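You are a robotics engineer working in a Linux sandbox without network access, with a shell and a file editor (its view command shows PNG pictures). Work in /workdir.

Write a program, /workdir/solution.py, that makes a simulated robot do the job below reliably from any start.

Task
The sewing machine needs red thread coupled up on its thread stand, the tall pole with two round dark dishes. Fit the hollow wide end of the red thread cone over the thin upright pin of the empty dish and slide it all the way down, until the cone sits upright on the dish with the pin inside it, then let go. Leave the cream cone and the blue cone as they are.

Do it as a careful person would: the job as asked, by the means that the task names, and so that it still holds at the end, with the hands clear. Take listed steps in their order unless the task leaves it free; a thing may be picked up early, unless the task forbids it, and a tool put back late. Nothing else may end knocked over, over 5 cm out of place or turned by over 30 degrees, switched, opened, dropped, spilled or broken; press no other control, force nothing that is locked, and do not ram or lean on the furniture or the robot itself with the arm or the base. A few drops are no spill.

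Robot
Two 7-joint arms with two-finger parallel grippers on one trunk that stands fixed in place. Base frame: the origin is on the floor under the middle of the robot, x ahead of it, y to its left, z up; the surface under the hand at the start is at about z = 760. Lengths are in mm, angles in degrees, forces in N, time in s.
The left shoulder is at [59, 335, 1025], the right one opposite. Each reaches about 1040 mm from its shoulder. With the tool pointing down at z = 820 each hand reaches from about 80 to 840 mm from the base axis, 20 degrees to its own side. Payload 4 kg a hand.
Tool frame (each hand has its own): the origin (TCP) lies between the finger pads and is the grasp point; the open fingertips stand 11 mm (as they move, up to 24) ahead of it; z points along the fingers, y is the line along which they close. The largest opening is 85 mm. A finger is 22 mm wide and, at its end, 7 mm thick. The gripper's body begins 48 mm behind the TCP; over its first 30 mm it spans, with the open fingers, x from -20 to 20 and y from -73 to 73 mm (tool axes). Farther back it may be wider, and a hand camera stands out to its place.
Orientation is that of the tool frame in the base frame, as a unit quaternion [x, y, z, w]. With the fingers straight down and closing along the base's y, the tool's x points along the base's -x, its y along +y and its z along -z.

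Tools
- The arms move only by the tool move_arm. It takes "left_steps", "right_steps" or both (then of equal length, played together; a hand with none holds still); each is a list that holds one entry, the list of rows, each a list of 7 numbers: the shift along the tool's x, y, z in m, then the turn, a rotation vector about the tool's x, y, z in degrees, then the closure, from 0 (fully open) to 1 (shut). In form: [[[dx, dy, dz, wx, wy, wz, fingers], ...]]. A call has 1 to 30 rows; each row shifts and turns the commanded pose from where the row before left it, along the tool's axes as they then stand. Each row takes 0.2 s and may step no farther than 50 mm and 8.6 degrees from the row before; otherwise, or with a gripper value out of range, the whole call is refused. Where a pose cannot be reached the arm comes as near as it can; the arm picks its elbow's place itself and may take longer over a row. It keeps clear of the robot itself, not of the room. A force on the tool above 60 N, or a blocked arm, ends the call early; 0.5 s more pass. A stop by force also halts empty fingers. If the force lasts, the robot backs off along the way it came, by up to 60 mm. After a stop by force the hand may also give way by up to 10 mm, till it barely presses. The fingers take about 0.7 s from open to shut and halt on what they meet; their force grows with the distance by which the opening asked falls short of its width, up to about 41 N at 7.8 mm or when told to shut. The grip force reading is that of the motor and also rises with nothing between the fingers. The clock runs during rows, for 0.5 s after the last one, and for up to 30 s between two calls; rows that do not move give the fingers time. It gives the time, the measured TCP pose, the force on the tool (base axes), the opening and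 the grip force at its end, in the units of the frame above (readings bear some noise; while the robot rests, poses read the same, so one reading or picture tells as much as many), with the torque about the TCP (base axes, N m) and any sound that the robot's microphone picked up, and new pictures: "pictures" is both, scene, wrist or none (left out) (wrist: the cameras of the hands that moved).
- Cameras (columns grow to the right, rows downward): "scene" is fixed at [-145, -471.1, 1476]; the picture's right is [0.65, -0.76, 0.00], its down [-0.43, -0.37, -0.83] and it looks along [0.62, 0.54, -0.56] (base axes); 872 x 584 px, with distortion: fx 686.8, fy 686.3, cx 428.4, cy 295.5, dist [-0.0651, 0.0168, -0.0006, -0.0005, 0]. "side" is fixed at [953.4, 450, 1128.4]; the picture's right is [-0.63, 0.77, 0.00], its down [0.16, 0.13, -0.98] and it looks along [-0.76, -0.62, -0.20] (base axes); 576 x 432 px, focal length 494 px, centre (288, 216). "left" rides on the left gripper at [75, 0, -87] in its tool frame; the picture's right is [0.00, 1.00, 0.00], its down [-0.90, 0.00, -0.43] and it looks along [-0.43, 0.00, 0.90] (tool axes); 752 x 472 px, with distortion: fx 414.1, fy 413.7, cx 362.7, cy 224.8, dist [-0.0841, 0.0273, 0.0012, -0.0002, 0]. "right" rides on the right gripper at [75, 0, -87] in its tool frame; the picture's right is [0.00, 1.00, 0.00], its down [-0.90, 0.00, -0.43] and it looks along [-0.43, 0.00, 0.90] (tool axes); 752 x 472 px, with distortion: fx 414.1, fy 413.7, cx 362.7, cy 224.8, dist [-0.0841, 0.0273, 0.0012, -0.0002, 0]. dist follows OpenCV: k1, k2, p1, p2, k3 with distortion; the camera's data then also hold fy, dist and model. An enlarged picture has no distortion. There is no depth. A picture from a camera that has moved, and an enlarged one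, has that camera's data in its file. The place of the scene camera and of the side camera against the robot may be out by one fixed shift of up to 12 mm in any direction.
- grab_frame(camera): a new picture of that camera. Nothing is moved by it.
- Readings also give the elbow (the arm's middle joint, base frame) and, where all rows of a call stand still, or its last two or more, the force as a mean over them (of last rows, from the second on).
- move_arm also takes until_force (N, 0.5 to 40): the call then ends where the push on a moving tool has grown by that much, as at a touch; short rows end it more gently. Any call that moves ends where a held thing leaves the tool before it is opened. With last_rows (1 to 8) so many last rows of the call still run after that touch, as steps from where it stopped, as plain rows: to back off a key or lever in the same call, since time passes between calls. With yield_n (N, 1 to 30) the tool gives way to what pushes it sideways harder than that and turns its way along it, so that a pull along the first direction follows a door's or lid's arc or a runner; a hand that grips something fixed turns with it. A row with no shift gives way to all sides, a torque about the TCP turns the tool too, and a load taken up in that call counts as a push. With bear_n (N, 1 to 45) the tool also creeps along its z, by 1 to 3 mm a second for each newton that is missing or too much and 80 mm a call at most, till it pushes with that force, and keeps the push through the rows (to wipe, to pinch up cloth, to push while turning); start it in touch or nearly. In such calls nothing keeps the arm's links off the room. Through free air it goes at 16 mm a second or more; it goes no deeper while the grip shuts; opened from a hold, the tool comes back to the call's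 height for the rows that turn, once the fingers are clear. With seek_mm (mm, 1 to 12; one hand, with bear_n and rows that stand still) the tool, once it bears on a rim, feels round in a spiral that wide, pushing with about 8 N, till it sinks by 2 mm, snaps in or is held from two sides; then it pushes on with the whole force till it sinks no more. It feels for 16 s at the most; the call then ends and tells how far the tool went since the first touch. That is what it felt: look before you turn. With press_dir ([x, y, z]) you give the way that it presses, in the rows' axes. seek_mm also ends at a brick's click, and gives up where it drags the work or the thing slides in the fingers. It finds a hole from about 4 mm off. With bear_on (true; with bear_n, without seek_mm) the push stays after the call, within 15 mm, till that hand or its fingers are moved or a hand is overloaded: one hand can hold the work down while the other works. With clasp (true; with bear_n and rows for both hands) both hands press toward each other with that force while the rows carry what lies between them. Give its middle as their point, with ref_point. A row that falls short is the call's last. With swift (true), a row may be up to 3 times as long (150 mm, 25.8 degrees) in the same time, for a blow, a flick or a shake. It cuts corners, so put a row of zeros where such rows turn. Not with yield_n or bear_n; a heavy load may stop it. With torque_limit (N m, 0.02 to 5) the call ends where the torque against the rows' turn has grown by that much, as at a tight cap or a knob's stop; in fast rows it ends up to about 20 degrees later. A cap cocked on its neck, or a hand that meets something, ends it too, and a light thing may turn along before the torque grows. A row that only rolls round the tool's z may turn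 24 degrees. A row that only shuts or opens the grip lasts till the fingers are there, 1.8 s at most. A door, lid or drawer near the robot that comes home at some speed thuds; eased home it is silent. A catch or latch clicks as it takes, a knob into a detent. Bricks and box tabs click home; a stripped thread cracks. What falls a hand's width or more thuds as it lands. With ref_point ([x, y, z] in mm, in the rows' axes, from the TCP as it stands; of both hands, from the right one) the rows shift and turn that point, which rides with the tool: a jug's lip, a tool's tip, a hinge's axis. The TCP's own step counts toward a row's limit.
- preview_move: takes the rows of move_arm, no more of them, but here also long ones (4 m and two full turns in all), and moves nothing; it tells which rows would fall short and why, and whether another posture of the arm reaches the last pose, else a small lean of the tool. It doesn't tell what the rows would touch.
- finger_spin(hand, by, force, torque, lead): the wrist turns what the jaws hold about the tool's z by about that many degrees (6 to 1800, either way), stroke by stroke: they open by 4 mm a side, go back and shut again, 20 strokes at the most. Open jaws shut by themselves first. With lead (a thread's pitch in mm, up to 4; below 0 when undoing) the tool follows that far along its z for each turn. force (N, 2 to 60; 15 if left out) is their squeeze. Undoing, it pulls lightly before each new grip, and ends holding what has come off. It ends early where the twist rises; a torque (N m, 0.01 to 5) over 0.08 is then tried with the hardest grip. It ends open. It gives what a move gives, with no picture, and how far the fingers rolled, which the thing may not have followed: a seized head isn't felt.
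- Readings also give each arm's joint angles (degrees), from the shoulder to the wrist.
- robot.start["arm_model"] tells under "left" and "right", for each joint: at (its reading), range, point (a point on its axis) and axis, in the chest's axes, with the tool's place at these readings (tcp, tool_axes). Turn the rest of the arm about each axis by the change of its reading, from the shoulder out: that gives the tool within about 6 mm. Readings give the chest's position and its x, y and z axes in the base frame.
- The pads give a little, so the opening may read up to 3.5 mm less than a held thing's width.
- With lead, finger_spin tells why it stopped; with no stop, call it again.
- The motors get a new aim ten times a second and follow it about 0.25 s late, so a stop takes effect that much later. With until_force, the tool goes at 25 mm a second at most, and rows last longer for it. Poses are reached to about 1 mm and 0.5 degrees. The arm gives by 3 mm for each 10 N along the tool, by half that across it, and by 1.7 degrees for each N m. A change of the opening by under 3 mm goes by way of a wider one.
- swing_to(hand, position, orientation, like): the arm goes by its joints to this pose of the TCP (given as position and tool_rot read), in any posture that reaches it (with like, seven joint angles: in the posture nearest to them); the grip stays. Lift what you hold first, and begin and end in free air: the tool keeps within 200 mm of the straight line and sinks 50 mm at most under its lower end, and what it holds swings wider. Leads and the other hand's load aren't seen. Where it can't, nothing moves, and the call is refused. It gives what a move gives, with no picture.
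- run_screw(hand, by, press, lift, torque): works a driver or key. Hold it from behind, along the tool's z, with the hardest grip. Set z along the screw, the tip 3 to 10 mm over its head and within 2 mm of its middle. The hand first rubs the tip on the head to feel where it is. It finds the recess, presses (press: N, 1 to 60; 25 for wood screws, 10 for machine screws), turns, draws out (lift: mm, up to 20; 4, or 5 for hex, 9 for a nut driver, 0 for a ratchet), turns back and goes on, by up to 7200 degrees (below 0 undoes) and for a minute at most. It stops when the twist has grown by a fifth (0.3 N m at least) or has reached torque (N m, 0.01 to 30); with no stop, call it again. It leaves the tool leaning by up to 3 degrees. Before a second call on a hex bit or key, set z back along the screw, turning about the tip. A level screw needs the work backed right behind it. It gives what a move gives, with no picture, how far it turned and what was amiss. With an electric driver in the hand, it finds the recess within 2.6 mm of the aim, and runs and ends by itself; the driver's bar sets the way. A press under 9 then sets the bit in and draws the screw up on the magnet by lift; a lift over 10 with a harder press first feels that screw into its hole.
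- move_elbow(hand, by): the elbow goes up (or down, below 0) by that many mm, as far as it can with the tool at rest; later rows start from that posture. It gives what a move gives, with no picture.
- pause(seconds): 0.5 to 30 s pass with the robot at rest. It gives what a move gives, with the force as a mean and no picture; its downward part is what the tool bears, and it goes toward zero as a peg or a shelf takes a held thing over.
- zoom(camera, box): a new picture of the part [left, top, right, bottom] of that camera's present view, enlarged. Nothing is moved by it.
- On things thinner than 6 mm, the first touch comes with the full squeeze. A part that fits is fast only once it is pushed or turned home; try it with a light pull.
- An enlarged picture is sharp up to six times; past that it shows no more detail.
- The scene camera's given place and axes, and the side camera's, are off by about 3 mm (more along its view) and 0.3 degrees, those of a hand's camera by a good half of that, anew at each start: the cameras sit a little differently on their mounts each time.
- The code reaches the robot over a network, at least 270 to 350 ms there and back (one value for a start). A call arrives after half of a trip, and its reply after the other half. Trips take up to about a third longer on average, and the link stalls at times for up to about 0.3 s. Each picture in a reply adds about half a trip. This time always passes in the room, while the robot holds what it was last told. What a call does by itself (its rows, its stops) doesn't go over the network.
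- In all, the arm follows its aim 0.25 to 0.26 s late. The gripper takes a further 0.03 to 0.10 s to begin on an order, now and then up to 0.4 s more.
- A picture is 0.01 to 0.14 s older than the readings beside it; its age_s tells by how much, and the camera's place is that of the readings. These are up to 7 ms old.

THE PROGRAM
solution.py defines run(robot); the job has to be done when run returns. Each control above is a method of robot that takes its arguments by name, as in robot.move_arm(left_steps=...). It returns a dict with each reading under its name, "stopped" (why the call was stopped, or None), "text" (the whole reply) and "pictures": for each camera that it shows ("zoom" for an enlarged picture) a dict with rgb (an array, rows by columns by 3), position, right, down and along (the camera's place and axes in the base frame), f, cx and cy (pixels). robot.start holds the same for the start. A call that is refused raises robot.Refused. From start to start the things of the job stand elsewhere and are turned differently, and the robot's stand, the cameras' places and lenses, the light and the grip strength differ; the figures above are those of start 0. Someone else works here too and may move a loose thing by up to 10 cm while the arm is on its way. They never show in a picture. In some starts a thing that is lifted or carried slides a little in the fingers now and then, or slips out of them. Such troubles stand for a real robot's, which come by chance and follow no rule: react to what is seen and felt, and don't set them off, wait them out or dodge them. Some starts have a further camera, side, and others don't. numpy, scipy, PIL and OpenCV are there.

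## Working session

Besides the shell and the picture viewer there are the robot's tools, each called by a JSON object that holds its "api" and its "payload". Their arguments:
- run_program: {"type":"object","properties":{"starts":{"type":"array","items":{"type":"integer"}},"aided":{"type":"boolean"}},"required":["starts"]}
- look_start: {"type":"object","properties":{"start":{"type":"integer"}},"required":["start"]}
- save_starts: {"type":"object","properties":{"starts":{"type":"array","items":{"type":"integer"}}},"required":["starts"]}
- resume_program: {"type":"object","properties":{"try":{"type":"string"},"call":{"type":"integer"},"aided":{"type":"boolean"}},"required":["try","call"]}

Start 0 reads:
clock: 0.0
left_position: [427.0, 170.2, 1103.7]
left_tool_rot: [0.0, 1.0, 0.0, 0.0]
left_force: [0.2, -0.3, 0.3]
left_moment: [0.0, 0.02, -0.02]
left_gripper_width: 85.1
left_grasp_force: 0.0
left_joint angles: [-13.0, 18.2, -51.2, 81.0, 14.1, 87.4, 142.6]
left_elbow: [180.7, 368.3, 1426.4]
right_position: [400.4, -225.5, 1157.6]
right_tool_rot: [0.0, 1.0, 0.0, 0.0]
right_force: [0.5, 0.0, 0.1]
right_moment: [-0.01, 0.0, 0.01]
right_gripper_width: 85.4
right_grasp_force: 0.0
right_joint angles: [-37.6, 17.7, -75.9, 78.4, 17.2, 96.8, 144.5]
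right_elbow: [151.1, -411.7, 1428.4]
chest position: [0.1, -0.0, 1024.8]
chest axes: [[1.0, 0.0004, 0.0], [-0.0004, 1.0, 0.0], [0.0, 0.0, 1.0]]
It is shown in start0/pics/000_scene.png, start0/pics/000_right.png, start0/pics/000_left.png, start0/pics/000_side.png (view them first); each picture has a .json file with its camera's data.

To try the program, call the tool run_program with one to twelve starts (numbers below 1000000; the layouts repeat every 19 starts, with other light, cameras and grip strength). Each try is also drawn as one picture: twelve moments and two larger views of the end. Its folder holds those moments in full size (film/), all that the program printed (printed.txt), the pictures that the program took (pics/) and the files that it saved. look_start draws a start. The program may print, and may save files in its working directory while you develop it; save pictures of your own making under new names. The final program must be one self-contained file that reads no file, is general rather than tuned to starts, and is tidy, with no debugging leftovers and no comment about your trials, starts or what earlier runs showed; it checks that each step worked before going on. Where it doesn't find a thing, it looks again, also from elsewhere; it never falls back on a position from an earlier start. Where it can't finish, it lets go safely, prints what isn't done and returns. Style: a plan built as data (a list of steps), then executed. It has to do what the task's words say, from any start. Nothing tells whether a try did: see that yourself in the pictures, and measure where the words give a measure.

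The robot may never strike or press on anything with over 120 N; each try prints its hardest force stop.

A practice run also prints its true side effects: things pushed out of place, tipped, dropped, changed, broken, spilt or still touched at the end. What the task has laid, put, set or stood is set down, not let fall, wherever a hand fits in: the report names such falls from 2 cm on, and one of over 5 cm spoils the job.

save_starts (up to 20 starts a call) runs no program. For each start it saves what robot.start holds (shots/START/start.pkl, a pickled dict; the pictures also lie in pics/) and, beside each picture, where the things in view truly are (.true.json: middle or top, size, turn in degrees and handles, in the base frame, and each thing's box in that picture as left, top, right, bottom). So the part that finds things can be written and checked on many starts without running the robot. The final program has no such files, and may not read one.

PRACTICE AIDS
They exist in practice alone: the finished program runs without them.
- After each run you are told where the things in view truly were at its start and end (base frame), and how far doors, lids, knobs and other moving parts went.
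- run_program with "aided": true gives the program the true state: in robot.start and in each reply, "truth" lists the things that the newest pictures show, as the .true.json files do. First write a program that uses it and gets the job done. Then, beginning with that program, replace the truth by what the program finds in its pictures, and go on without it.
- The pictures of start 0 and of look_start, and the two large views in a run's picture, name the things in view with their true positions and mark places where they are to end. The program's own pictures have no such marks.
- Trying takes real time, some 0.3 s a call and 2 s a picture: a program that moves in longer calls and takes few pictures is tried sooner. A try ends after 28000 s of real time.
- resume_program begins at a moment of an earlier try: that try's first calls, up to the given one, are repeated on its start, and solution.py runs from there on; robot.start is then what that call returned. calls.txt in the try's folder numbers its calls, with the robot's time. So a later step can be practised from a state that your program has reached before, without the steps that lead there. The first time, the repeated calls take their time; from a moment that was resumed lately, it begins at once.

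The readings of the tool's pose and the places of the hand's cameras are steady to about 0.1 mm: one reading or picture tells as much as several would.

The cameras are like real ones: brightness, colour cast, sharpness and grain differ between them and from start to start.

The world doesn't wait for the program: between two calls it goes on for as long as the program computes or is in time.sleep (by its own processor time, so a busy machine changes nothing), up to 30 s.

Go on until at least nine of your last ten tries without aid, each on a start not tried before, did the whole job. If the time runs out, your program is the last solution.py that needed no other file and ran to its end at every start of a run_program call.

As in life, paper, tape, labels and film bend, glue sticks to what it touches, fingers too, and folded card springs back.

```bash
cd /workdir; ls -laR . | head -50; cat start0/pics/*.json | head -150
```

```text
.:
total 16
drwxr-xr-x  4 agent agent 4096 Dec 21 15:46 .
drwxr-xr-x 22 root  root  4096 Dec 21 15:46 ..
drwxr-xr-x  2 agent agent 4096 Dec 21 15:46 pics
drwxr-xr-x  3 agent agent 4096 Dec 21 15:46 start0

./pics:
total 8
drwxr-xr-x 2 agent agent 4096 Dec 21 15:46 .
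drwxr-xr-x 4 agent agent 4096 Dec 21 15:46 ..

./start0:
total 12
drwxr-xr-x 3 agent agent 4096 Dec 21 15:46 .
drwxr-xr-x 4 agent agent 4096 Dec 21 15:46 ..
drwxr-xr-x 2 agent agent 4096 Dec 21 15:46 pics

./start0/pics:
total 1656
drwxr-xr-x 2 agent agent   4096 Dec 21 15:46 .
drwxr-xr-x 3 agent agent   4096 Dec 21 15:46 ..
-rw-r--r-- 1 agent agent    271 Jan  1  1970 000_left.json
-rw-r--r-- 1 agent agent 391885 Jan  1  1970 000_left.png
-rw-r--r-- 1 agent agent    273 Jan  1  1970 000_right.json
-rw-r--r-- 1 agent agent 395444 Jan  1  1970 000_right.png
-rw-r--r-- 1 agent agent    277 Jan  1  1970 000_scene.json
-rw-r--r-- 1 agent agent 563898 Jan  1  1970 000_scene.png
-rw-r--r-- 1 agent agent    196 Jan  1  1970 000_side.json
-rw-r--r-- 1 agent agent 313629 Jan  1  1970 000_side.png
{"position": [351.6, 170.5, 1191.4], "right": [0.0003, 1.0, 0.0004], "down": [0.9027, -0.0004, 0.4301], "along": [0.4301, 0.0002, -0.9027], "f": 414.1, "cx": 362.7, "cy": 224.8, "fy": 413.7, "dist": [-0.0841, 0.0273, 0.0012, -0.0002, 0], "model": "radial", "age_s": 0.12}{"position": [325.4, -225.7, 1244.5], "right": [0.0002, 1.0, 0.0008], "down": [0.9026, -0.0005, 0.4305], "along": [0.4305, 0.0006, -0.9026], "f": 414.1, "cx": 362.7, "cy": 224.8, "fy": 413.7, "dist": [-0.0841, 0.0273, 0.0012, -0.0002, 0], "model": "radial", "age_s": 0.106}{"position": [-145.0, -471.1, 1476.0], "right": [0.6541, -0.7564, 0.0], "down": [-0.4274, -0.3696, -0.8251], "along": [0.6241, 0.5397, -0.565], "f": 686.8, "cx": 428.4, "cy": 295.5, "fy": 686.3, "dist": [-0.0651, 0.0168, -0.0006, -0.0005, 0], "model": "radial", "age_s": 0.104}{"position": [953.4, 450.0, 1128.4], "right": [-0.6345, 0.7729, 0.0], "down": [0.1573, 0.1292, -0.9791], "along": [-0.7567, -0.6212, -0.2036], "f": 494.2, "cx": 288.0, "cy": 216.0,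 "age_s": 0.094}
```

View /workdir/start0/pics/000_scene.png

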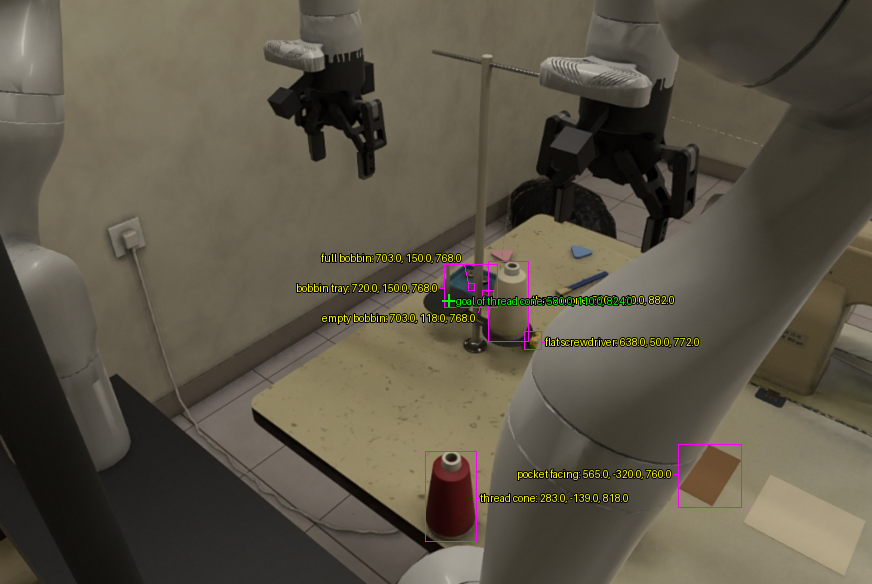

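View /workdir/start0/pics/000_right.png

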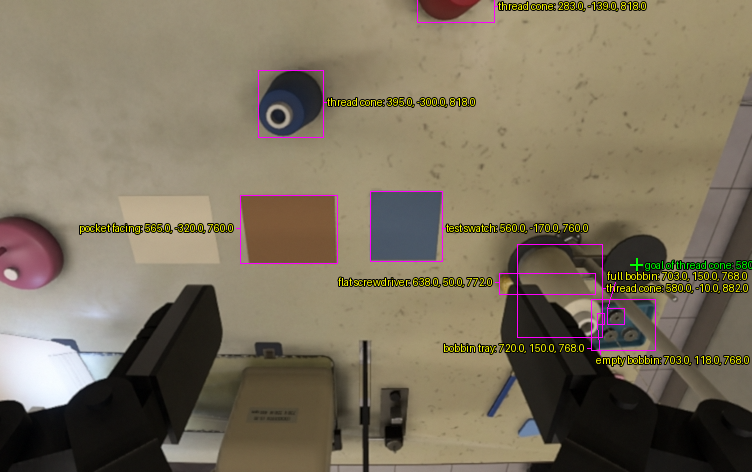

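View /workdir/start0/pics/000_left.png

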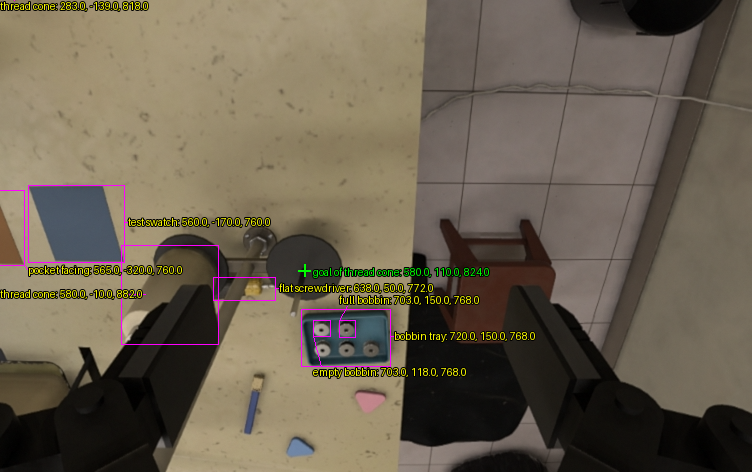

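View /workdir/start0/pics/000_side.png

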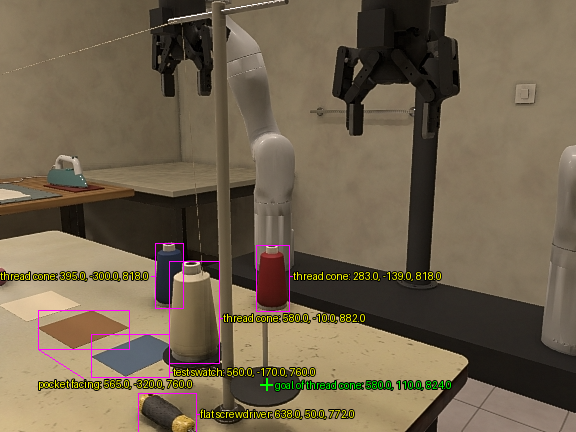

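{"api": "save_starts", "payload": {"starts": [0,1,2,3,4,5,6,7,8,9,10,11,12,13,14,15,16,17,18]}}

```text
shots/0: start.pkl, pics/000_scene.true.json, pics/000_right.true.json, pics/000_left.true.json, pics/000_side.true.json
shots/1: start.pkl, pics/000_scene.true.json, pics/000_right.true.json, pics/000_left.true.json, pics/000_side.true.json
shots/2: start.pkl, pics/000_scene.true.json, pics/000_right.true.json, pics/000_left.true.json, pics/000_side.true.json
shots/3: start.pkl, pics/000_scene.true.json, pics/000_right.true.json, pics/000_left.true.json, pics/000_side.true.json
shots/4: start.pkl, pics/000_scene.true.json, pics/000_right.true.json, pics/000_left.true.json, pics/000_side.true.json
shots/5: start.pkl, pics/000_scene.true.json, pics/000_right.true.json, pics/000_left.true.json, pics/000_side.true.json
shots/6: start.pkl, pics/000_scene.true.json, pics/000_right.true.json, pics/000_left.true.json, pics/000_side.true.json
shots/7: start.pkl, pics/000_scene.true.json, pics/000_right.true.json, pics/000_left.true.json, pics/000_side.true.json
shots/8: start.pkl, pics/000_scene.true.json, pics/000_right.true.json, pics/000_left.true.json, pics/000_side.true.json
shots/9: start.pkl, pics/000_scene.true.json, pics/000_right.true.json, pics/000_left.true.json, pics/000_side.true.json
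shots/10: start.pkl, pics/000_scene.true.json, pics/000_right.true.json, pics/000_left.true.json, pics/000_side.true.json
shots/11: start.pkl, pics/000_scene.true.json, pics/000_right.true.json, pics/000_left.true.json, pics/000_side.true.json
shots/12: start.pkl, pics/000_scene.true.json, pics/000_right.true.json, pics/000_left.true.json, pics/000_side.true.json
shots/13: start.pkl, pics/000_scene.true.json, pics/000_right.true.json, pics/000_left.true.json, pics/000_side.true.json
shots/14: start.pkl, pics/000_scene.true.json, pics/000_right.true.json, pics/000_left.true.json, pics/000_side.true.json
shots/15: start.pkl, pics/000_scene.true.json, pics/000_right.true.json, pics/000_left.true.json, pics/000_side.true.json
shots/16: start.pkl, pics/000_scene.true.json, pics/000_right.true.json, pics/000_left.true.json, pics/000_side.true.json
shots/17: start.pkl, pics/000_scene.true.json, pics/000_right.true.json, pics/000_left.true.json, pics/000_side.true.json
shots/18: start.pkl, pics/000_scene.true.json, pics/000_right.true.json, pics/000_left.true.json, pics/000_side.true.json
```

```bash
cd /workdir; ls shots/0 shots/0/pics; cat shots/0/pics/000_scene.true.json; echo; python3 -c "
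import pickle, numpy as np
d=pickle.load(open('shots/0/start.pkl','rb'))
for k,v in d.items():
    if k=='pictures':
        for c,p in v.items():
            print(c,{kk:(vv.shape if hasattr(vv,'shape') and kk=='rgb' else vv) for kk,vv in p.items()})
    else: print(k,repr(v))
"; nproc; free -g; python3 -c "import cv2, scipy, numpy, sys; print(cv2.__version__, scipy.__version__, numpy.__version__, sys.version)"
```

```text
shots/0:
pics
start.pkl

shots/0/pics:
000_left.json
000_left.png
000_left.true.json
000_right.json
000_right.png
000_right.true.json
000_scene.json
000_scene.png
000_scene.true.json
000_side.json
000_side.png
000_side.true.json
{"time_s": 0.0, "things": [{"name": "thread cone", "centre": [283.0, -139.0, 818.0], "size": [62.0, 62.0, 116.0], "yaw": -78.0, "tilt": 0, "foot_top_z": [760.0, 876.0], "box": [425, 451, 476, 541]}, {"name": "right thread stand dish", "top": [580.0, 110.0, 824.0], "size": [76.0, 76.0], "yaw": 90.0}, {"name": "thread cone", "centre": [580.0, -10.0, 882.0], "size": [62.0, 62.0, 116.0], "yaw": 90.0, "tilt": 0, "foot_top_z": [824.0, 940.0], "box": [488, 261, 528, 341]}, {"name": "thread cone", "centre": [395.0, -300.0, 818.0], "size": [62.0, 62.0, 116.0], "yaw": 90.0, "tilt": 0, "foot_top_z": [760.0, 876.0]}, {"name": "flat screwdriver", "centre": [638.0, 50.0, 772.0], "size": [171.0, 27.0, 25.0], "yaw": 92.0, "tilt": 0, "foot_top_z": [760.0, 785.0], "handles": [[640.0, 2.0, 772.0]], "box": [524, 331, 541, 349]}, {"name": "test swatch", "centre": [560.0, -170.0, 760.0], "corners": [[510.0, -125.0, 760.0], [510.0, -215.0, 760.0], [610.0, -215.0, 760.0], [610.0, -125.0, 760.0]], "top_z": 760.0}, {"name": "full bobbin", "centre": [703.0, 150.0, 768.0], "size": [21.0, 21.0, 9.0], "yaw": 90.0, "tilt": 0, "foot_top_z": [764.0, 773.0],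 "box": [468, 283, 474, 290]}, {"name": "empty bobbin", "centre": [703.0, 118.0, 768.0], "size": [21.0, 21.0, 9.0], "yaw": 90.0, "tilt": 0, "foot_top_z": [764.0, 773.0], "box": [482, 290, 493, 299]}, {"name": "pocket facing", "centre": [565.0, -320.0, 760.0], "corners": [[515.0, -260.0, 760.0], [515.0, -380.0, 760.0], [615.0, -380.0, 760.0], [615.0, -260.0, 760.0]], "top_z": 760.0, "box": [678, 444, 741, 507]}, {"name": "bobbin tray", "centre": [720.0, 150.0, 768.0], "size": [110.0, 80.0, 16.0], "yaw": 94.0, "tilt": 0, "foot_top_z": [760.0, 776.0], "box": [444, 264, 497, 307]}]}
stopped None
text 'clock: 0.0\nleft_position: [427.0, 170.2, 1103.7]\nleft_tool_rot: [0.0, 1.0, 0.0, 0.0]\nleft_force: [0.2, -0.3, 0.3]\nleft_moment: [0.0, 0.02, -0.02]\nleft_gripper_width: 85.1\nleft_grasp_force: 0.0\nleft_joint angles: [-13.0, 18.2, -51.2, 81.0, 14.1, 87.4, 142.6]\nleft_elbow: [180.7, 368.3, 1426.4]\nright_position: [400.4, -225.5, 1157.6]\nright_tool_rot: [0.0, 1.0, 0.0, 0.0]\nright_force: [0.5, 0.0, 0.1]\nright_moment: [-0.01, 0.0, 0.01]\nright_gripper_width: 85.4\nright_grasp_force: 0.0\nright_joint angles: [-37.6, 17.7, -75.9, 78.4, 17.2, 96.8, 144.5]\nright_elbow: [151.1, -411.7, 1428.4]\nchest position: [0.1, -0.0, 1024.8]\nchest axes: [[1.0, 0.0004, 0.0], [-0.0004, 1.0, 0.0], [0.0, 0.0, 1.0]]'
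clock 0.0
left_position [427.0, 170.2, 1103.7]
left_tool_rot [0.0, 1.0, 0.0, 0.0]
left_force [0.2, -0.3, 0.3]
left_moment [0.0, 0.02, -0.02]
left_gripper_width 85.1
left_grasp_force 0.0
left_joint angles [-13.0, 18.2, -51.2, 81.0, 14.1, 87.4, 142.6]
left_elbow [180.7, 368.3, 1426.4]
right_position [400.4, -225.5, 1157.6]
right_tool_rot [0.0, 1.0, 0.0, 0.0]
right_force [0.5, 0.0, 0.1]
right_moment [-0.01, 0.0, 0.01]
right_gripper_width 85.4
right_grasp_force 0.0
right_joint angles [-37.6, 17.7, -75.9, 78.4, 17.2, 96.8, 144.5]
right_elbow [151.1, -411.7, 1428.4]
chest position [0.1, -0.0, 1024.8]
chest axes [[1.0, 0.0004, 0.0], [-0.0004, 1.0, 0.0], [0.0, 0.0, 1.0]]
scene {'position': array([-145. , -471.1, 1476. ]), 'right': array([ 0.6541, -0.7564,  0.    ]), 'down': array([-0.4274, -0.3696, -0.8251]), 'along': array([ 0.6241,  0.5397, -0.565 ]), 'f': 686.8, 'cx': 428.4, 'cy': 295.5, 'fy': 686.3, 'dist': array([-0.0651,  0.0168, -0.0006, -0.0005,  0.    ]), 'model': 'radial', 'age_s': 0.104, 'rgb': (584, 872, 3)}
right {'position': array([ 325.4, -225.7, 1244.5]), 'right': array([2.e-04, 1.e+00, 8.e-04]), 'down': array([ 9.026e-01, -5.000e-04,  4.305e-01]), 'along': array([ 4.305e-01,  6.000e-04, -9.026e-01]), 'f': 414.1, 'cx': 362.7, 'cy': 224.8, 'fy': 413.7, 'dist': array([-0.0841,  0.0273,  0.0012, -0.0002,  0.    ]), 'model': 'radial', 'age_s': 0.106, 'rgb': (472, 752, 3)}
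left {'position': array([ 351.6,  170.5, 1191.4]), 'right': array([3.e-04, 1.e+00, 4.e-04]), 'down': array([ 9.027e-01, -4.000e-04,  4.301e-01]), 'along': array([ 4.301e-01,  2.000e-04, -9.027e-01]), 'f': 414.1, 'cx': 362.7, 'cy': 224.8, 'fy': 413.7, 'dist': array([-0.0841,  0.0273,  0.0012, -0.0002,  0.    ]), 'model': 'radial', 'age_s': 0.12, 'rgb': (472, 752, 3)}
side {'position': array([ 953.4,  450. , 1128.4]), 'right': array([-0.6345,  0.7729,  0.    ]), 'down': array([ 0.1573,  0.1292, -0.9791]), 'along': array([-0.7567, -0.6212, -0.2036]), 'f': 494.2, 'cx': 288.0, 'cy': 216.0, 'age_s': 0.094, 'rgb': (432, 576, 3)}
arm_model {'left': {'at': [-13.03, 18.19, -51.23, 81.05, 14.1, 87.41, 142.57], 'range': [[-175.0, 175.0], [-126.0, 126.0], [-175.0, 175.0], [2.0, 145.0], [-175.0, 175.0], [-117.0, 117.0], [-175.0, 175.0]], 'point': [[60.0, 330.0, -128.4], [58.8, 335.2, 0.0], [121.4, 356.3, 199.9], [181.7, 366.1, 401.3], [343.3, 234.7, 393.4], [427.3, 170.3, 388.6], [427.2, 170.1, 221.1]], 'axis': [[0.0, 0.0, -1.0], [-0.2255, 0.9742, 0.0], [0.3042, 0.0704, 0.95], [0.5804, 0.7771, -0.2435], [0.7935, -0.6068, -0.0453], [0.6075, 0.7943, 0.0], [-0.0001, 0.0, -1.0]], 'slides': [False, False, False, False, False, False, False], 'tcp': [427.2, 170.1, 79.1], 'tool_axes': [[-1.0, -0.0003, 0.0001], [-0.0003, 1.0, 0.0], [-0.0001, 0.0, -1.0]]}, 'right': {'at': [-37.61, 17.65, -75.89, 78.39, 17.23, 96.8, 144.52], 'range': [[-175.0, 175.0], [-126.0, 126.0], [-175.0, 175.0], [2.0, 145.0], [-175.0, 175.0], [-117.0, 117.0], [-175.0, 175.0]], 'point': [[60.0, -330.0, -128.4], [56.7, -334.3, 0.0], [103.4, -378.2, 200.5], [150.2, -412.3, 402.8], [314.9, -287.4, 429.6], [400.5, -226.2, 442.2], [400.5, -225.9, 274.8]], 'axis': [[0.0, 0.0, 1.0], [0.6103, 0.7922, 0.0], [-0.2402, 0.1851, -0.9529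], [-0.5834, 0.7571, 0.2941], [-0.8083, -0.5765, -0.1193], [-0.5806, 0.8142, 0.0], [-0.0008, -0.0005, 1.0]], 'slides': [False, False, False, False, False, False, False], 'tcp': [400.6, -225.8, 132.7], 'tool_axes': [[-1.0, -0.0002, -0.0008], [-0.0002, 1.0, 0.0005], [0.0008, 0.0005, -1.0]]}}
2
               total        used        free      shared  buff/cache   available
Mem:               3           0           3           0           0           3
Swap:              0           0           0
4.12.0 1.16.1 2.3.5 3.13.15 (main, Aug  5 2026, 12:25:43) [GCC 15.3.0]
```

```bash
cd /workdir; cat > summ.py <<'E'
import pickle, json, glob, sys, numpy as np
for s in map(int,sys.argv[1:]):
    d=pickle.load(open(f'shots/{s}/start.pkl','rb'))
    th={}
    for f in glob.glob(f'shots/{s}/pics/*.true.json'):
        for t in json.load(open(f))['things']:
            key=(t['name'],tuple(t.get('centre',t.get('top',[]))))
            th[key]=t
    print('== start',s,'L',d['left_position'],d['left_tool_rot'],'R',d['right_position'],d['right_tool_rot'],'chest',d['chest position'], list(d['pictures']))
    print('   scene',d['pictures']['scene']['position'],d['pictures']['scene']['along'], d['pictures']['scene']['rgb'].shape, d['pictures']['left']['rgb'].shape,d['pictures']['left']['f'])
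    for k,t in th.items():
        if 'cone' in k[0] or 'dish' in k[0] or 'stand' in k[0]: print('   ',k,t.get('size'),t.get('yaw'),t.get('tilt'))
E
python3 summ.py $(seq 0 18)
python3 - <<'E'
import cv2, numpy as np
for cam in ['scene','left','right','side']:
    for part,(a,b) in enumerate([(0,9),(9,18)]):
        ims=[]
        for s in range(a+1,b+1):
            im=cv2.imread(f'/workdir/shots/{s}/pics/000_{cam}.png')
            if im is None: im=np.zeros((400,600,3),np.uint8)
            im=cv2.resize(im,(620,410),interpolation=cv2.INTER_AREA)
            cv2.putText(im,str(s),(10,30),0,1,(0,255,255),2)
            ims.append(im)
        cv2.imwrite(f'/workdir/m_{cam}_{part}.png',np.vstack([np.hstack(ims[i:i+3]) for i in (0,3,6)]))
E
```

```text
== start 0 L [427.0, 170.2, 1103.7] [0.0, 1.0, 0.0, 0.0] R [400.4, -225.5, 1157.6] [0.0, 1.0, 0.0, 0.0] chest [0.1, -0.0, 1024.8] ['scene', 'right', 'left', 'side']
   scene [-145.  -471.1 1476. ] [ 0.6241  0.5397 -0.565 ] (584, 872, 3) (472, 752, 3) 414.1
    ('thread cone', (283.0, -139.0, 818.0)) [62.0, 62.0, 116.0] -78.0 0
    ('right thread stand dish', (580.0, 110.0, 824.0)) [76.0, 76.0] 90.0 None
    ('thread cone', (580.0, -10.0, 882.0)) [62.0, 62.0, 116.0] 90.0 0
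    ('thread cone', (395.0, -300.0, 818.0)) [62.0, 62.0, 116.0] 90.0 0
== start 1 L [332.4, 176.5, 1178.3] [0.0, 1.0, 0.0, 0.0] R [412.5, -202.9, 1101.8] [0.0, 1.0, 0.0, 0.0] chest [0.1, 0.2, 1024.9] ['scene', 'right', 'left', 'side']
   scene [ 877.2  417.4 1365.7] [-0.6406 -0.5072 -0.5765] (584, 872, 3) (472, 752, 3) 414.1
    ('thread cone', (452.0, -75.0, 818.0)) [62.0, 62.0, 116.0] 77.0 0
    ('right thread stand dish', (580.0, 110.0, 824.0)) [76.0, 76.0] 90.0 None
    ('thread cone', (395.0, -300.0, 818.0)) [62.0, 62.0, 116.0] 90.0 0
    ('thread cone', (580.0, -10.0, 882.0)) [62.0, 62.0, 116.0] 90.0 0
== start 2 L [396.8, 232.4, 1105.8] [0.0, 1.0, 0.0, 0.0] R [433.1, -153.9, 1117.7] [0.0, 1.0, 0.0, 0.0] chest [0.0, 0.1, 1024.8] ['scene', 'right', 'left', 'side']
   scene [ 727.3  517.1 1472.8] [-0.4187 -0.5958 -0.6853] (584, 872, 3) (472, 752, 3) 414.1
    ('thread cone', (385.0, -105.0, 818.0)) [62.0, 62.0, 116.0] -15.0 0
    ('right thread stand dish', (580.0, 160.0, 824.0)) [76.0, 76.0] 90.0 None
    ('thread cone', (395.0, -250.0, 818.0)) [62.0, 62.0, 116.0] 90.0 0
    ('thread cone', (580.0, 40.0, 882.0)) [62.0, 62.0, 116.0] 90.0 0
== start 3 L [361.8, 103.6, 1172.9] [0.0, 1.0, 0.0, 0.0] R [366.1, -278.4, 1144.6] [0.0, 1.0, 0.0, 0.0] chest [-0.1, -0.0, 1024.8] ['scene', 'right', 'left', 'side']
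   scene [ 791.4   61.9 1634.2] [-0.5049 -0.1612 -0.848 ] (584, 872, 3) (472, 752, 3) 414.1
    ('thread cone', (340.0, -220.0, 818.0)) [62.0, 62.0, 116.0] 172.0 0
    ('right thread stand dish', (580.0, 60.0, 824.0)) [76.0, 76.0] 90.0 None
    ('thread cone', (395.0, -350.0, 818.0)) [62.0, 62.0, 116.0] 90.0 0
    ('thread cone', (580.0, -60.0, 882.0)) [62.0, 62.0, 116.0] 90.0 0
== start 4 L [407.7, 212.7, 1084.6] [-0.001, 1.0, 0.0, 0.0] R [433.6, -152.6, 1091.1] [0.0, 1.0, 0.0, 0.0] chest [-0.2, 0.2, 1024.8] ['scene', 'right', 'left', 'side']
   scene [1074.1  358.7 1795.5] [-0.6077 -0.2981 -0.7361] (584, 872, 3) (472, 752, 3) 414.1
    ('thread cone', (301.0, -84.0, 818.0)) [62.0, 62.0, 116.0] -53.0 0
    ('right thread stand dish', (580.0, 110.0, 824.0)) [76.0, 76.0] 90.0 None
    ('thread cone', (580.0, -10.0, 882.0)) [62.0, 62.0, 116.0] 90.0 0
    ('thread cone', (395.0, -300.0, 818.0)) [62.0, 62.0, 116.0] 90.0 0
== start 5 L [431.1, 160.0, 1140.8] [0.0, 1.0, 0.0, 0.0] R [437.6, -141.1, 1119.5] [0.0, 1.0, 0.0, 0.0] chest [-0.0, 0.0, 1024.8] ['scene', 'right', 'left', 'side']
   scene [1034.5   74.3 1439. ] [-0.7487 -0.0765 -0.6584] (584, 872, 3) (472, 752, 3) 414.1
    ('thread cone', (385.0, -60.0, 818.0)) [62.0, 62.0, 116.0] -148.0 0
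    ('right thread stand dish', (630.0, 110.0, 824.0)) [76.0, 76.0] 90.0 None
    ('thread cone', (630.0, -10.0, 882.0)) [62.0, 62.0, 116.0] 90.0 0
    ('thread cone', (445.0, -300.0, 818.0)) [62.0, 62.0, 116.0] 90.0 0
== start 6 L [442.9, 123.4, 1123.7] [0.0, 1.0, 0.0, 0.0] R [403.6, -220.2, 1096.9] [-0.001, 1.0, 0.0, 0.0] chest [0.0, -0.2, 1025.0] ['scene', 'right', 'left', 'side']
   scene [ 815.5 -718.7 1808. ] [-0.3622  0.6026 -0.7111] (584, 872, 3) (472, 752, 3) 414.1
    ('thread cone', (385.0, -187.0, 818.0)) [62.0, 62.0, 116.0] -6.0 0
    ('right thread stand dish', (630.0, 110.0, 824.0)) [76.0, 76.0] 90.0 None
    ('thread cone', (445.0, -300.0, 818.0)) [62.0, 62.0, 116.0] 90.0 0
    ('thread cone', (630.0, -10.0, 882.0)) [62.0, 62.0, 116.0] 90.0 0
== start 7 L [370.4, 65.1, 1173.1] [0.0, 1.0, 0.0, 0.0] R [359.9, -286.4, 1155.5] [0.0, 1.0, 0.0, 0.0] chest [-0.1, -0.2, 1024.7] ['scene', 'right', 'left', 'side']
   scene [ 738.2 -606.5 1500.1] [-0.4225  0.659  -0.6222] (584, 872, 3) (472, 752, 3) 414.1
    ('thread cone', (347.0, -264.0, 818.0)) [62.0, 62.0, 116.0] -90.0 0
    ('right thread stand dish', (630.0, 60.0, 824.0)) [76.0, 76.0] 90.0 None
    ('thread cone', (445.0, -350.0, 818.0)) [62.0, 62.0, 116.0] 90.0 0
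    ('thread cone', (630.0, -60.0, 882.0)) [62.0, 62.0, 116.0] 90.0 0
== start 8 L [438.6, 137.8, 1119.6] [0.0, 1.0, 0.0, 0.0] R [347.6, -144.1, 1174.2] [0.0, 1.0, 0.0, 0.0] chest [-0.1, 0.1, 1024.8] ['scene', 'right', 'left', 'side']
   scene [ 726.8 -533.2 1401.2] [-0.4334  0.6957 -0.5728] (584, 872, 3) (472, 752, 3) 414.1
    ('thread cone', (446.0, -134.0, 818.0)) [62.0, 62.0, 116.0] 126.0 0
    ('right thread stand dish', (580.0, 60.0, 824.0)) [76.0, 76.0] 90.0 None
    ('thread cone', (580.0, -60.0, 882.0)) [62.0, 62.0, 116.0] 90.0 0
    ('thread cone', (395.0, -350.0, 818.0)) [62.0, 62.0, 116.0] 90.0 0
== start 9 L [412.0, 204.0, 1135.2] [0.0, 1.0, 0.0, 0.0] R [351.5, -134.6, 1173.9] [0.0, 1.0, -0.001, 0.0] chest [0.0, -0.0, 1024.8] ['scene', 'right', 'left', 'side']
   scene [1008.2   23.7 1405.9] [-0.7897  0.0168 -0.6133] (584, 872, 3) (472, 752, 3) 414.1
    ('thread cone', (358.0, -133.0, 818.0)) [62.0, 62.0, 116.0] 20.0 0
    ('right thread stand dish', (580.0, 110.0, 824.0)) [76.0, 76.0] 90.0 None
    ('thread cone', (580.0, -10.0, 882.0)) [62.0, 62.0, 116.0] 90.0 0
    ('thread cone', (395.0, -300.0, 818.0)) [62.0, 62.0, 116.0] 90.0 0
== start 10 L [429.0, 166.0, 1091.3] [-0.001, 1.0, -0.001, 0.001] R [398.1, -230.0, 1148.4] [0.0, 1.0, 0.0, 0.0] chest [0.0, -0.0, 1024.7] ['scene', 'right', 'left', 'side']
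   scene [1128.7 -154.5 1766.2] [-0.6892  0.1117 -0.7159] (584, 872, 3) (472, 752, 3) 414.1
    ('thread cone', (287.0, -146.0, 818.0)) [62.0, 62.0, 116.0] -45.0 0
    ('right thread stand dish', (530.0, 110.0, 824.0)) [76.0, 76.0] 90.0 None
    ('thread cone', (530.0, -10.0, 882.0)) [62.0, 62.0, 116.0] 90.0 0
    ('thread cone', (345.0, -300.0, 818.0)) [62.0, 62.0, 116.0] 90.0 0
== start 11 L [365.9, 87.7, 1175.1] [0.0, 1.0, 0.0, 0.0] R [408.6, -210.6, 1172.9] [0.0, 1.0, 0.0, 0.0] chest [0.1, -0.0, 1024.6] ['scene', 'right', 'left', 'side']
   scene [ 943.5  574.4 1743.4] [-0.4932 -0.5165 -0.6999] (584, 872, 3) (472, 752, 3) 414.1
    ('thread cone', (367.0, -194.0, 818.0)) [62.0, 62.0, 116.0] 59.0 0
    ('right thread stand dish', (580.0, 110.0, 824.0)) [76.0, 76.0] 90.0 None
    ('thread cone', (395.0, -300.0, 818.0)) [62.0, 62.0, 116.0] 90.0 0
    ('thread cone', (580.0, -10.0, 882.0)) [62.0, 62.0, 116.0] 90.0 0
== start 12 L [426.4, 172.0, 1145.4] [0.0, 1.0, 0.0, 0.0] R [340.1, -160.9, 1186.6] [0.0, 1.0, 0.0, 0.0] chest [-0.1, 0.0, 1024.9] ['scene', 'right', 'left', 'side']
   scene [1011.2   91.3 1457.5] [-0.7468 -0.0923 -0.6586] (584, 872, 3) (472, 752, 3) 414.1
    ('thread cone', (406.0, -137.0, 818.0)) [62.0, 62.0, 116.0] -21.0 0
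    ('right thread stand dish', (630.0, 60.0, 824.0)) [76.0, 76.0] 90.0 None
    ('thread cone', (630.0, -60.0, 882.0)) [62.0, 62.0, 116.0] 90.0 0
    ('thread cone', (445.0, -350.0, 818.0)) [62.0, 62.0, 116.0] 90.0 0
== start 13 L [426.3, 172.4, 1140.0] [0.0, 1.0, 0.0, 0.0] R [434.1, -151.6, 1122.0] [0.0, 1.0, 0.0, 0.0] chest [0.0, -0.0, 1024.6] ['scene', 'right', 'left', 'side']
   scene [ 779.9 -409.8 1423.3] [-0.5655  0.582  -0.5843] (584, 872, 3) (472, 752, 3) 414.1
    ('thread cone', (379.0, -84.0, 818.0)) [62.0, 62.0, 116.0] -12.0 0
    ('right thread stand dish', (530.0, 110.0, 824.0)) [76.0, 76.0] 90.0 None
    ('thread cone', (530.0, -10.0, 882.0)) [62.0, 62.0, 116.0] 90.0 0
    ('thread cone', (345.0, -300.0, 818.0)) [62.0, 62.0, 116.0] 90.0 0
== start 14 L [410.7, 206.9, 1162.8] [0.0, 1.0, 0.0, 0.0] R [358.9, -111.8, 1186.1] [0.0, 1.0, 0.0, 0.0] chest [0.0, -0.0, 1024.7] ['scene', 'right', 'left', 'side']
   scene [ 919.8  354.8 1411.3] [-0.7055 -0.3836 -0.5959] (584, 872, 3) (472, 752, 3) 414.1
    ('thread cone', (386.0, -42.0, 818.0)) [62.0, 62.0, 116.0] 156.0 0
    ('right thread stand dish', (580.0, 110.0, 824.0)) [76.0, 76.0] 90.0 None
    ('thread cone', (580.0, -10.0, 882.0)) [62.0, 62.0, 116.0] 90.0 0
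    ('thread cone', (395.0, -300.0, 818.0)) [62.0, 62.0, 116.0] 90.0 0
== start 15 L [422.5, 181.6, 1156.0] [0.0, 1.0, 0.0, 0.0] R [435.3, -147.8, 1137.7] [0.0, 1.0, 0.0, 0.0] chest [0.0, 0.0, 1024.8] ['scene', 'right', 'left', 'side']
   scene [ 471.8  642.8 1451.7] [-0.1247 -0.7744 -0.6202] (584, 872, 3) (472, 752, 3) 414.1
    ('thread cone', (285.0, -130.0, 818.0)) [62.0, 62.0, 116.0] 20.0 0
    ('right thread stand dish', (580.0, 110.0, 824.0)) [76.0, 76.0] 90.0 None
    ('thread cone', (580.0, -10.0, 882.0)) [62.0, 62.0, 116.0] 90.0 0
    ('thread cone', (395.0, -300.0, 818.0)) [62.0, 62.0, 116.0] 90.0 0
== start 16 L [365.5, 88.5, 1164.2] [0.0, 1.0, 0.0, 0.0] R [343.8, -152.8, 1183.1] [0.0, 1.0, 0.0, 0.0] chest [-0.1, -0.1, 1024.7] ['scene', 'right', 'left', 'side']
   scene [ 801.8 -190.8 1601.1] [-0.5087  0.2355 -0.8281] (584, 872, 3) (472, 752, 3) 414.1
    ('thread cone', (408.0, -130.0, 818.0)) [62.0, 62.0, 116.0] 132.0 0
    ('right thread stand dish', (580.0, 60.0, 824.0)) [76.0, 76.0] 90.0 None
    ('thread cone', (580.0, -60.0, 882.0)) [62.0, 62.0, 116.0] 90.0 0
    ('thread cone', (395.0, -350.0, 818.0)) [62.0, 62.0, 116.0] 90.0 0
== start 17 L [408.0, 212.0, 1150.4] [0.0, 1.0, 0.0, 0.0] R [346.1, -147.6, 1175.2] [0.0, 1.0, 0.0, 0.0] chest [0.1, 0.1, 1024.8] ['scene', 'right', 'left', 'side']
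   scene [ 942.1   -4.2 1546.8] [-0.6332  0.0415 -0.7728] (584, 872, 3) (472, 752, 3) 414.1
    ('thread cone', (402.0, -69.0, 818.0)) [62.0, 62.0, 116.0] 80.0 0
    ('right thread stand dish', (630.0, 110.0, 824.0)) [76.0, 76.0] 90.0 None
    ('thread cone', (445.0, -300.0, 818.0)) [62.0, 62.0, 116.0] 90.0 0
    ('thread cone', (630.0, -10.0, 882.0)) [62.0, 62.0, 116.0] 90.0 0
== start 18 L [440.0, 134.0, 1126.9] [0.0, 1.0, 0.0, 0.0] R [423.7, -179.1, 1086.2] [0.0, 1.0, 0.0, 0.0] chest [-0.1, -0.3, 1024.7] ['scene', 'right', 'left', 'side']
   scene [ 680.8 -543.4 1474.3] [-0.4074  0.6722 -0.6183] (584, 872, 3) (472, 752, 3) 414.1
    ('thread cone', (297.0, -94.0, 818.0)) [62.0, 62.0, 116.0] -121.0 0
    ('right thread stand dish', (580.0, 60.0, 824.0)) [76.0, 76.0] 90.0 None
    ('thread cone', (580.0, -60.0, 882.0)) [62.0, 62.0, 116.0] 90.0 0
    ('thread cone', (395.0, -350.0, 818.0)) [62.0, 62.0, 116.0] 90.0 0
```

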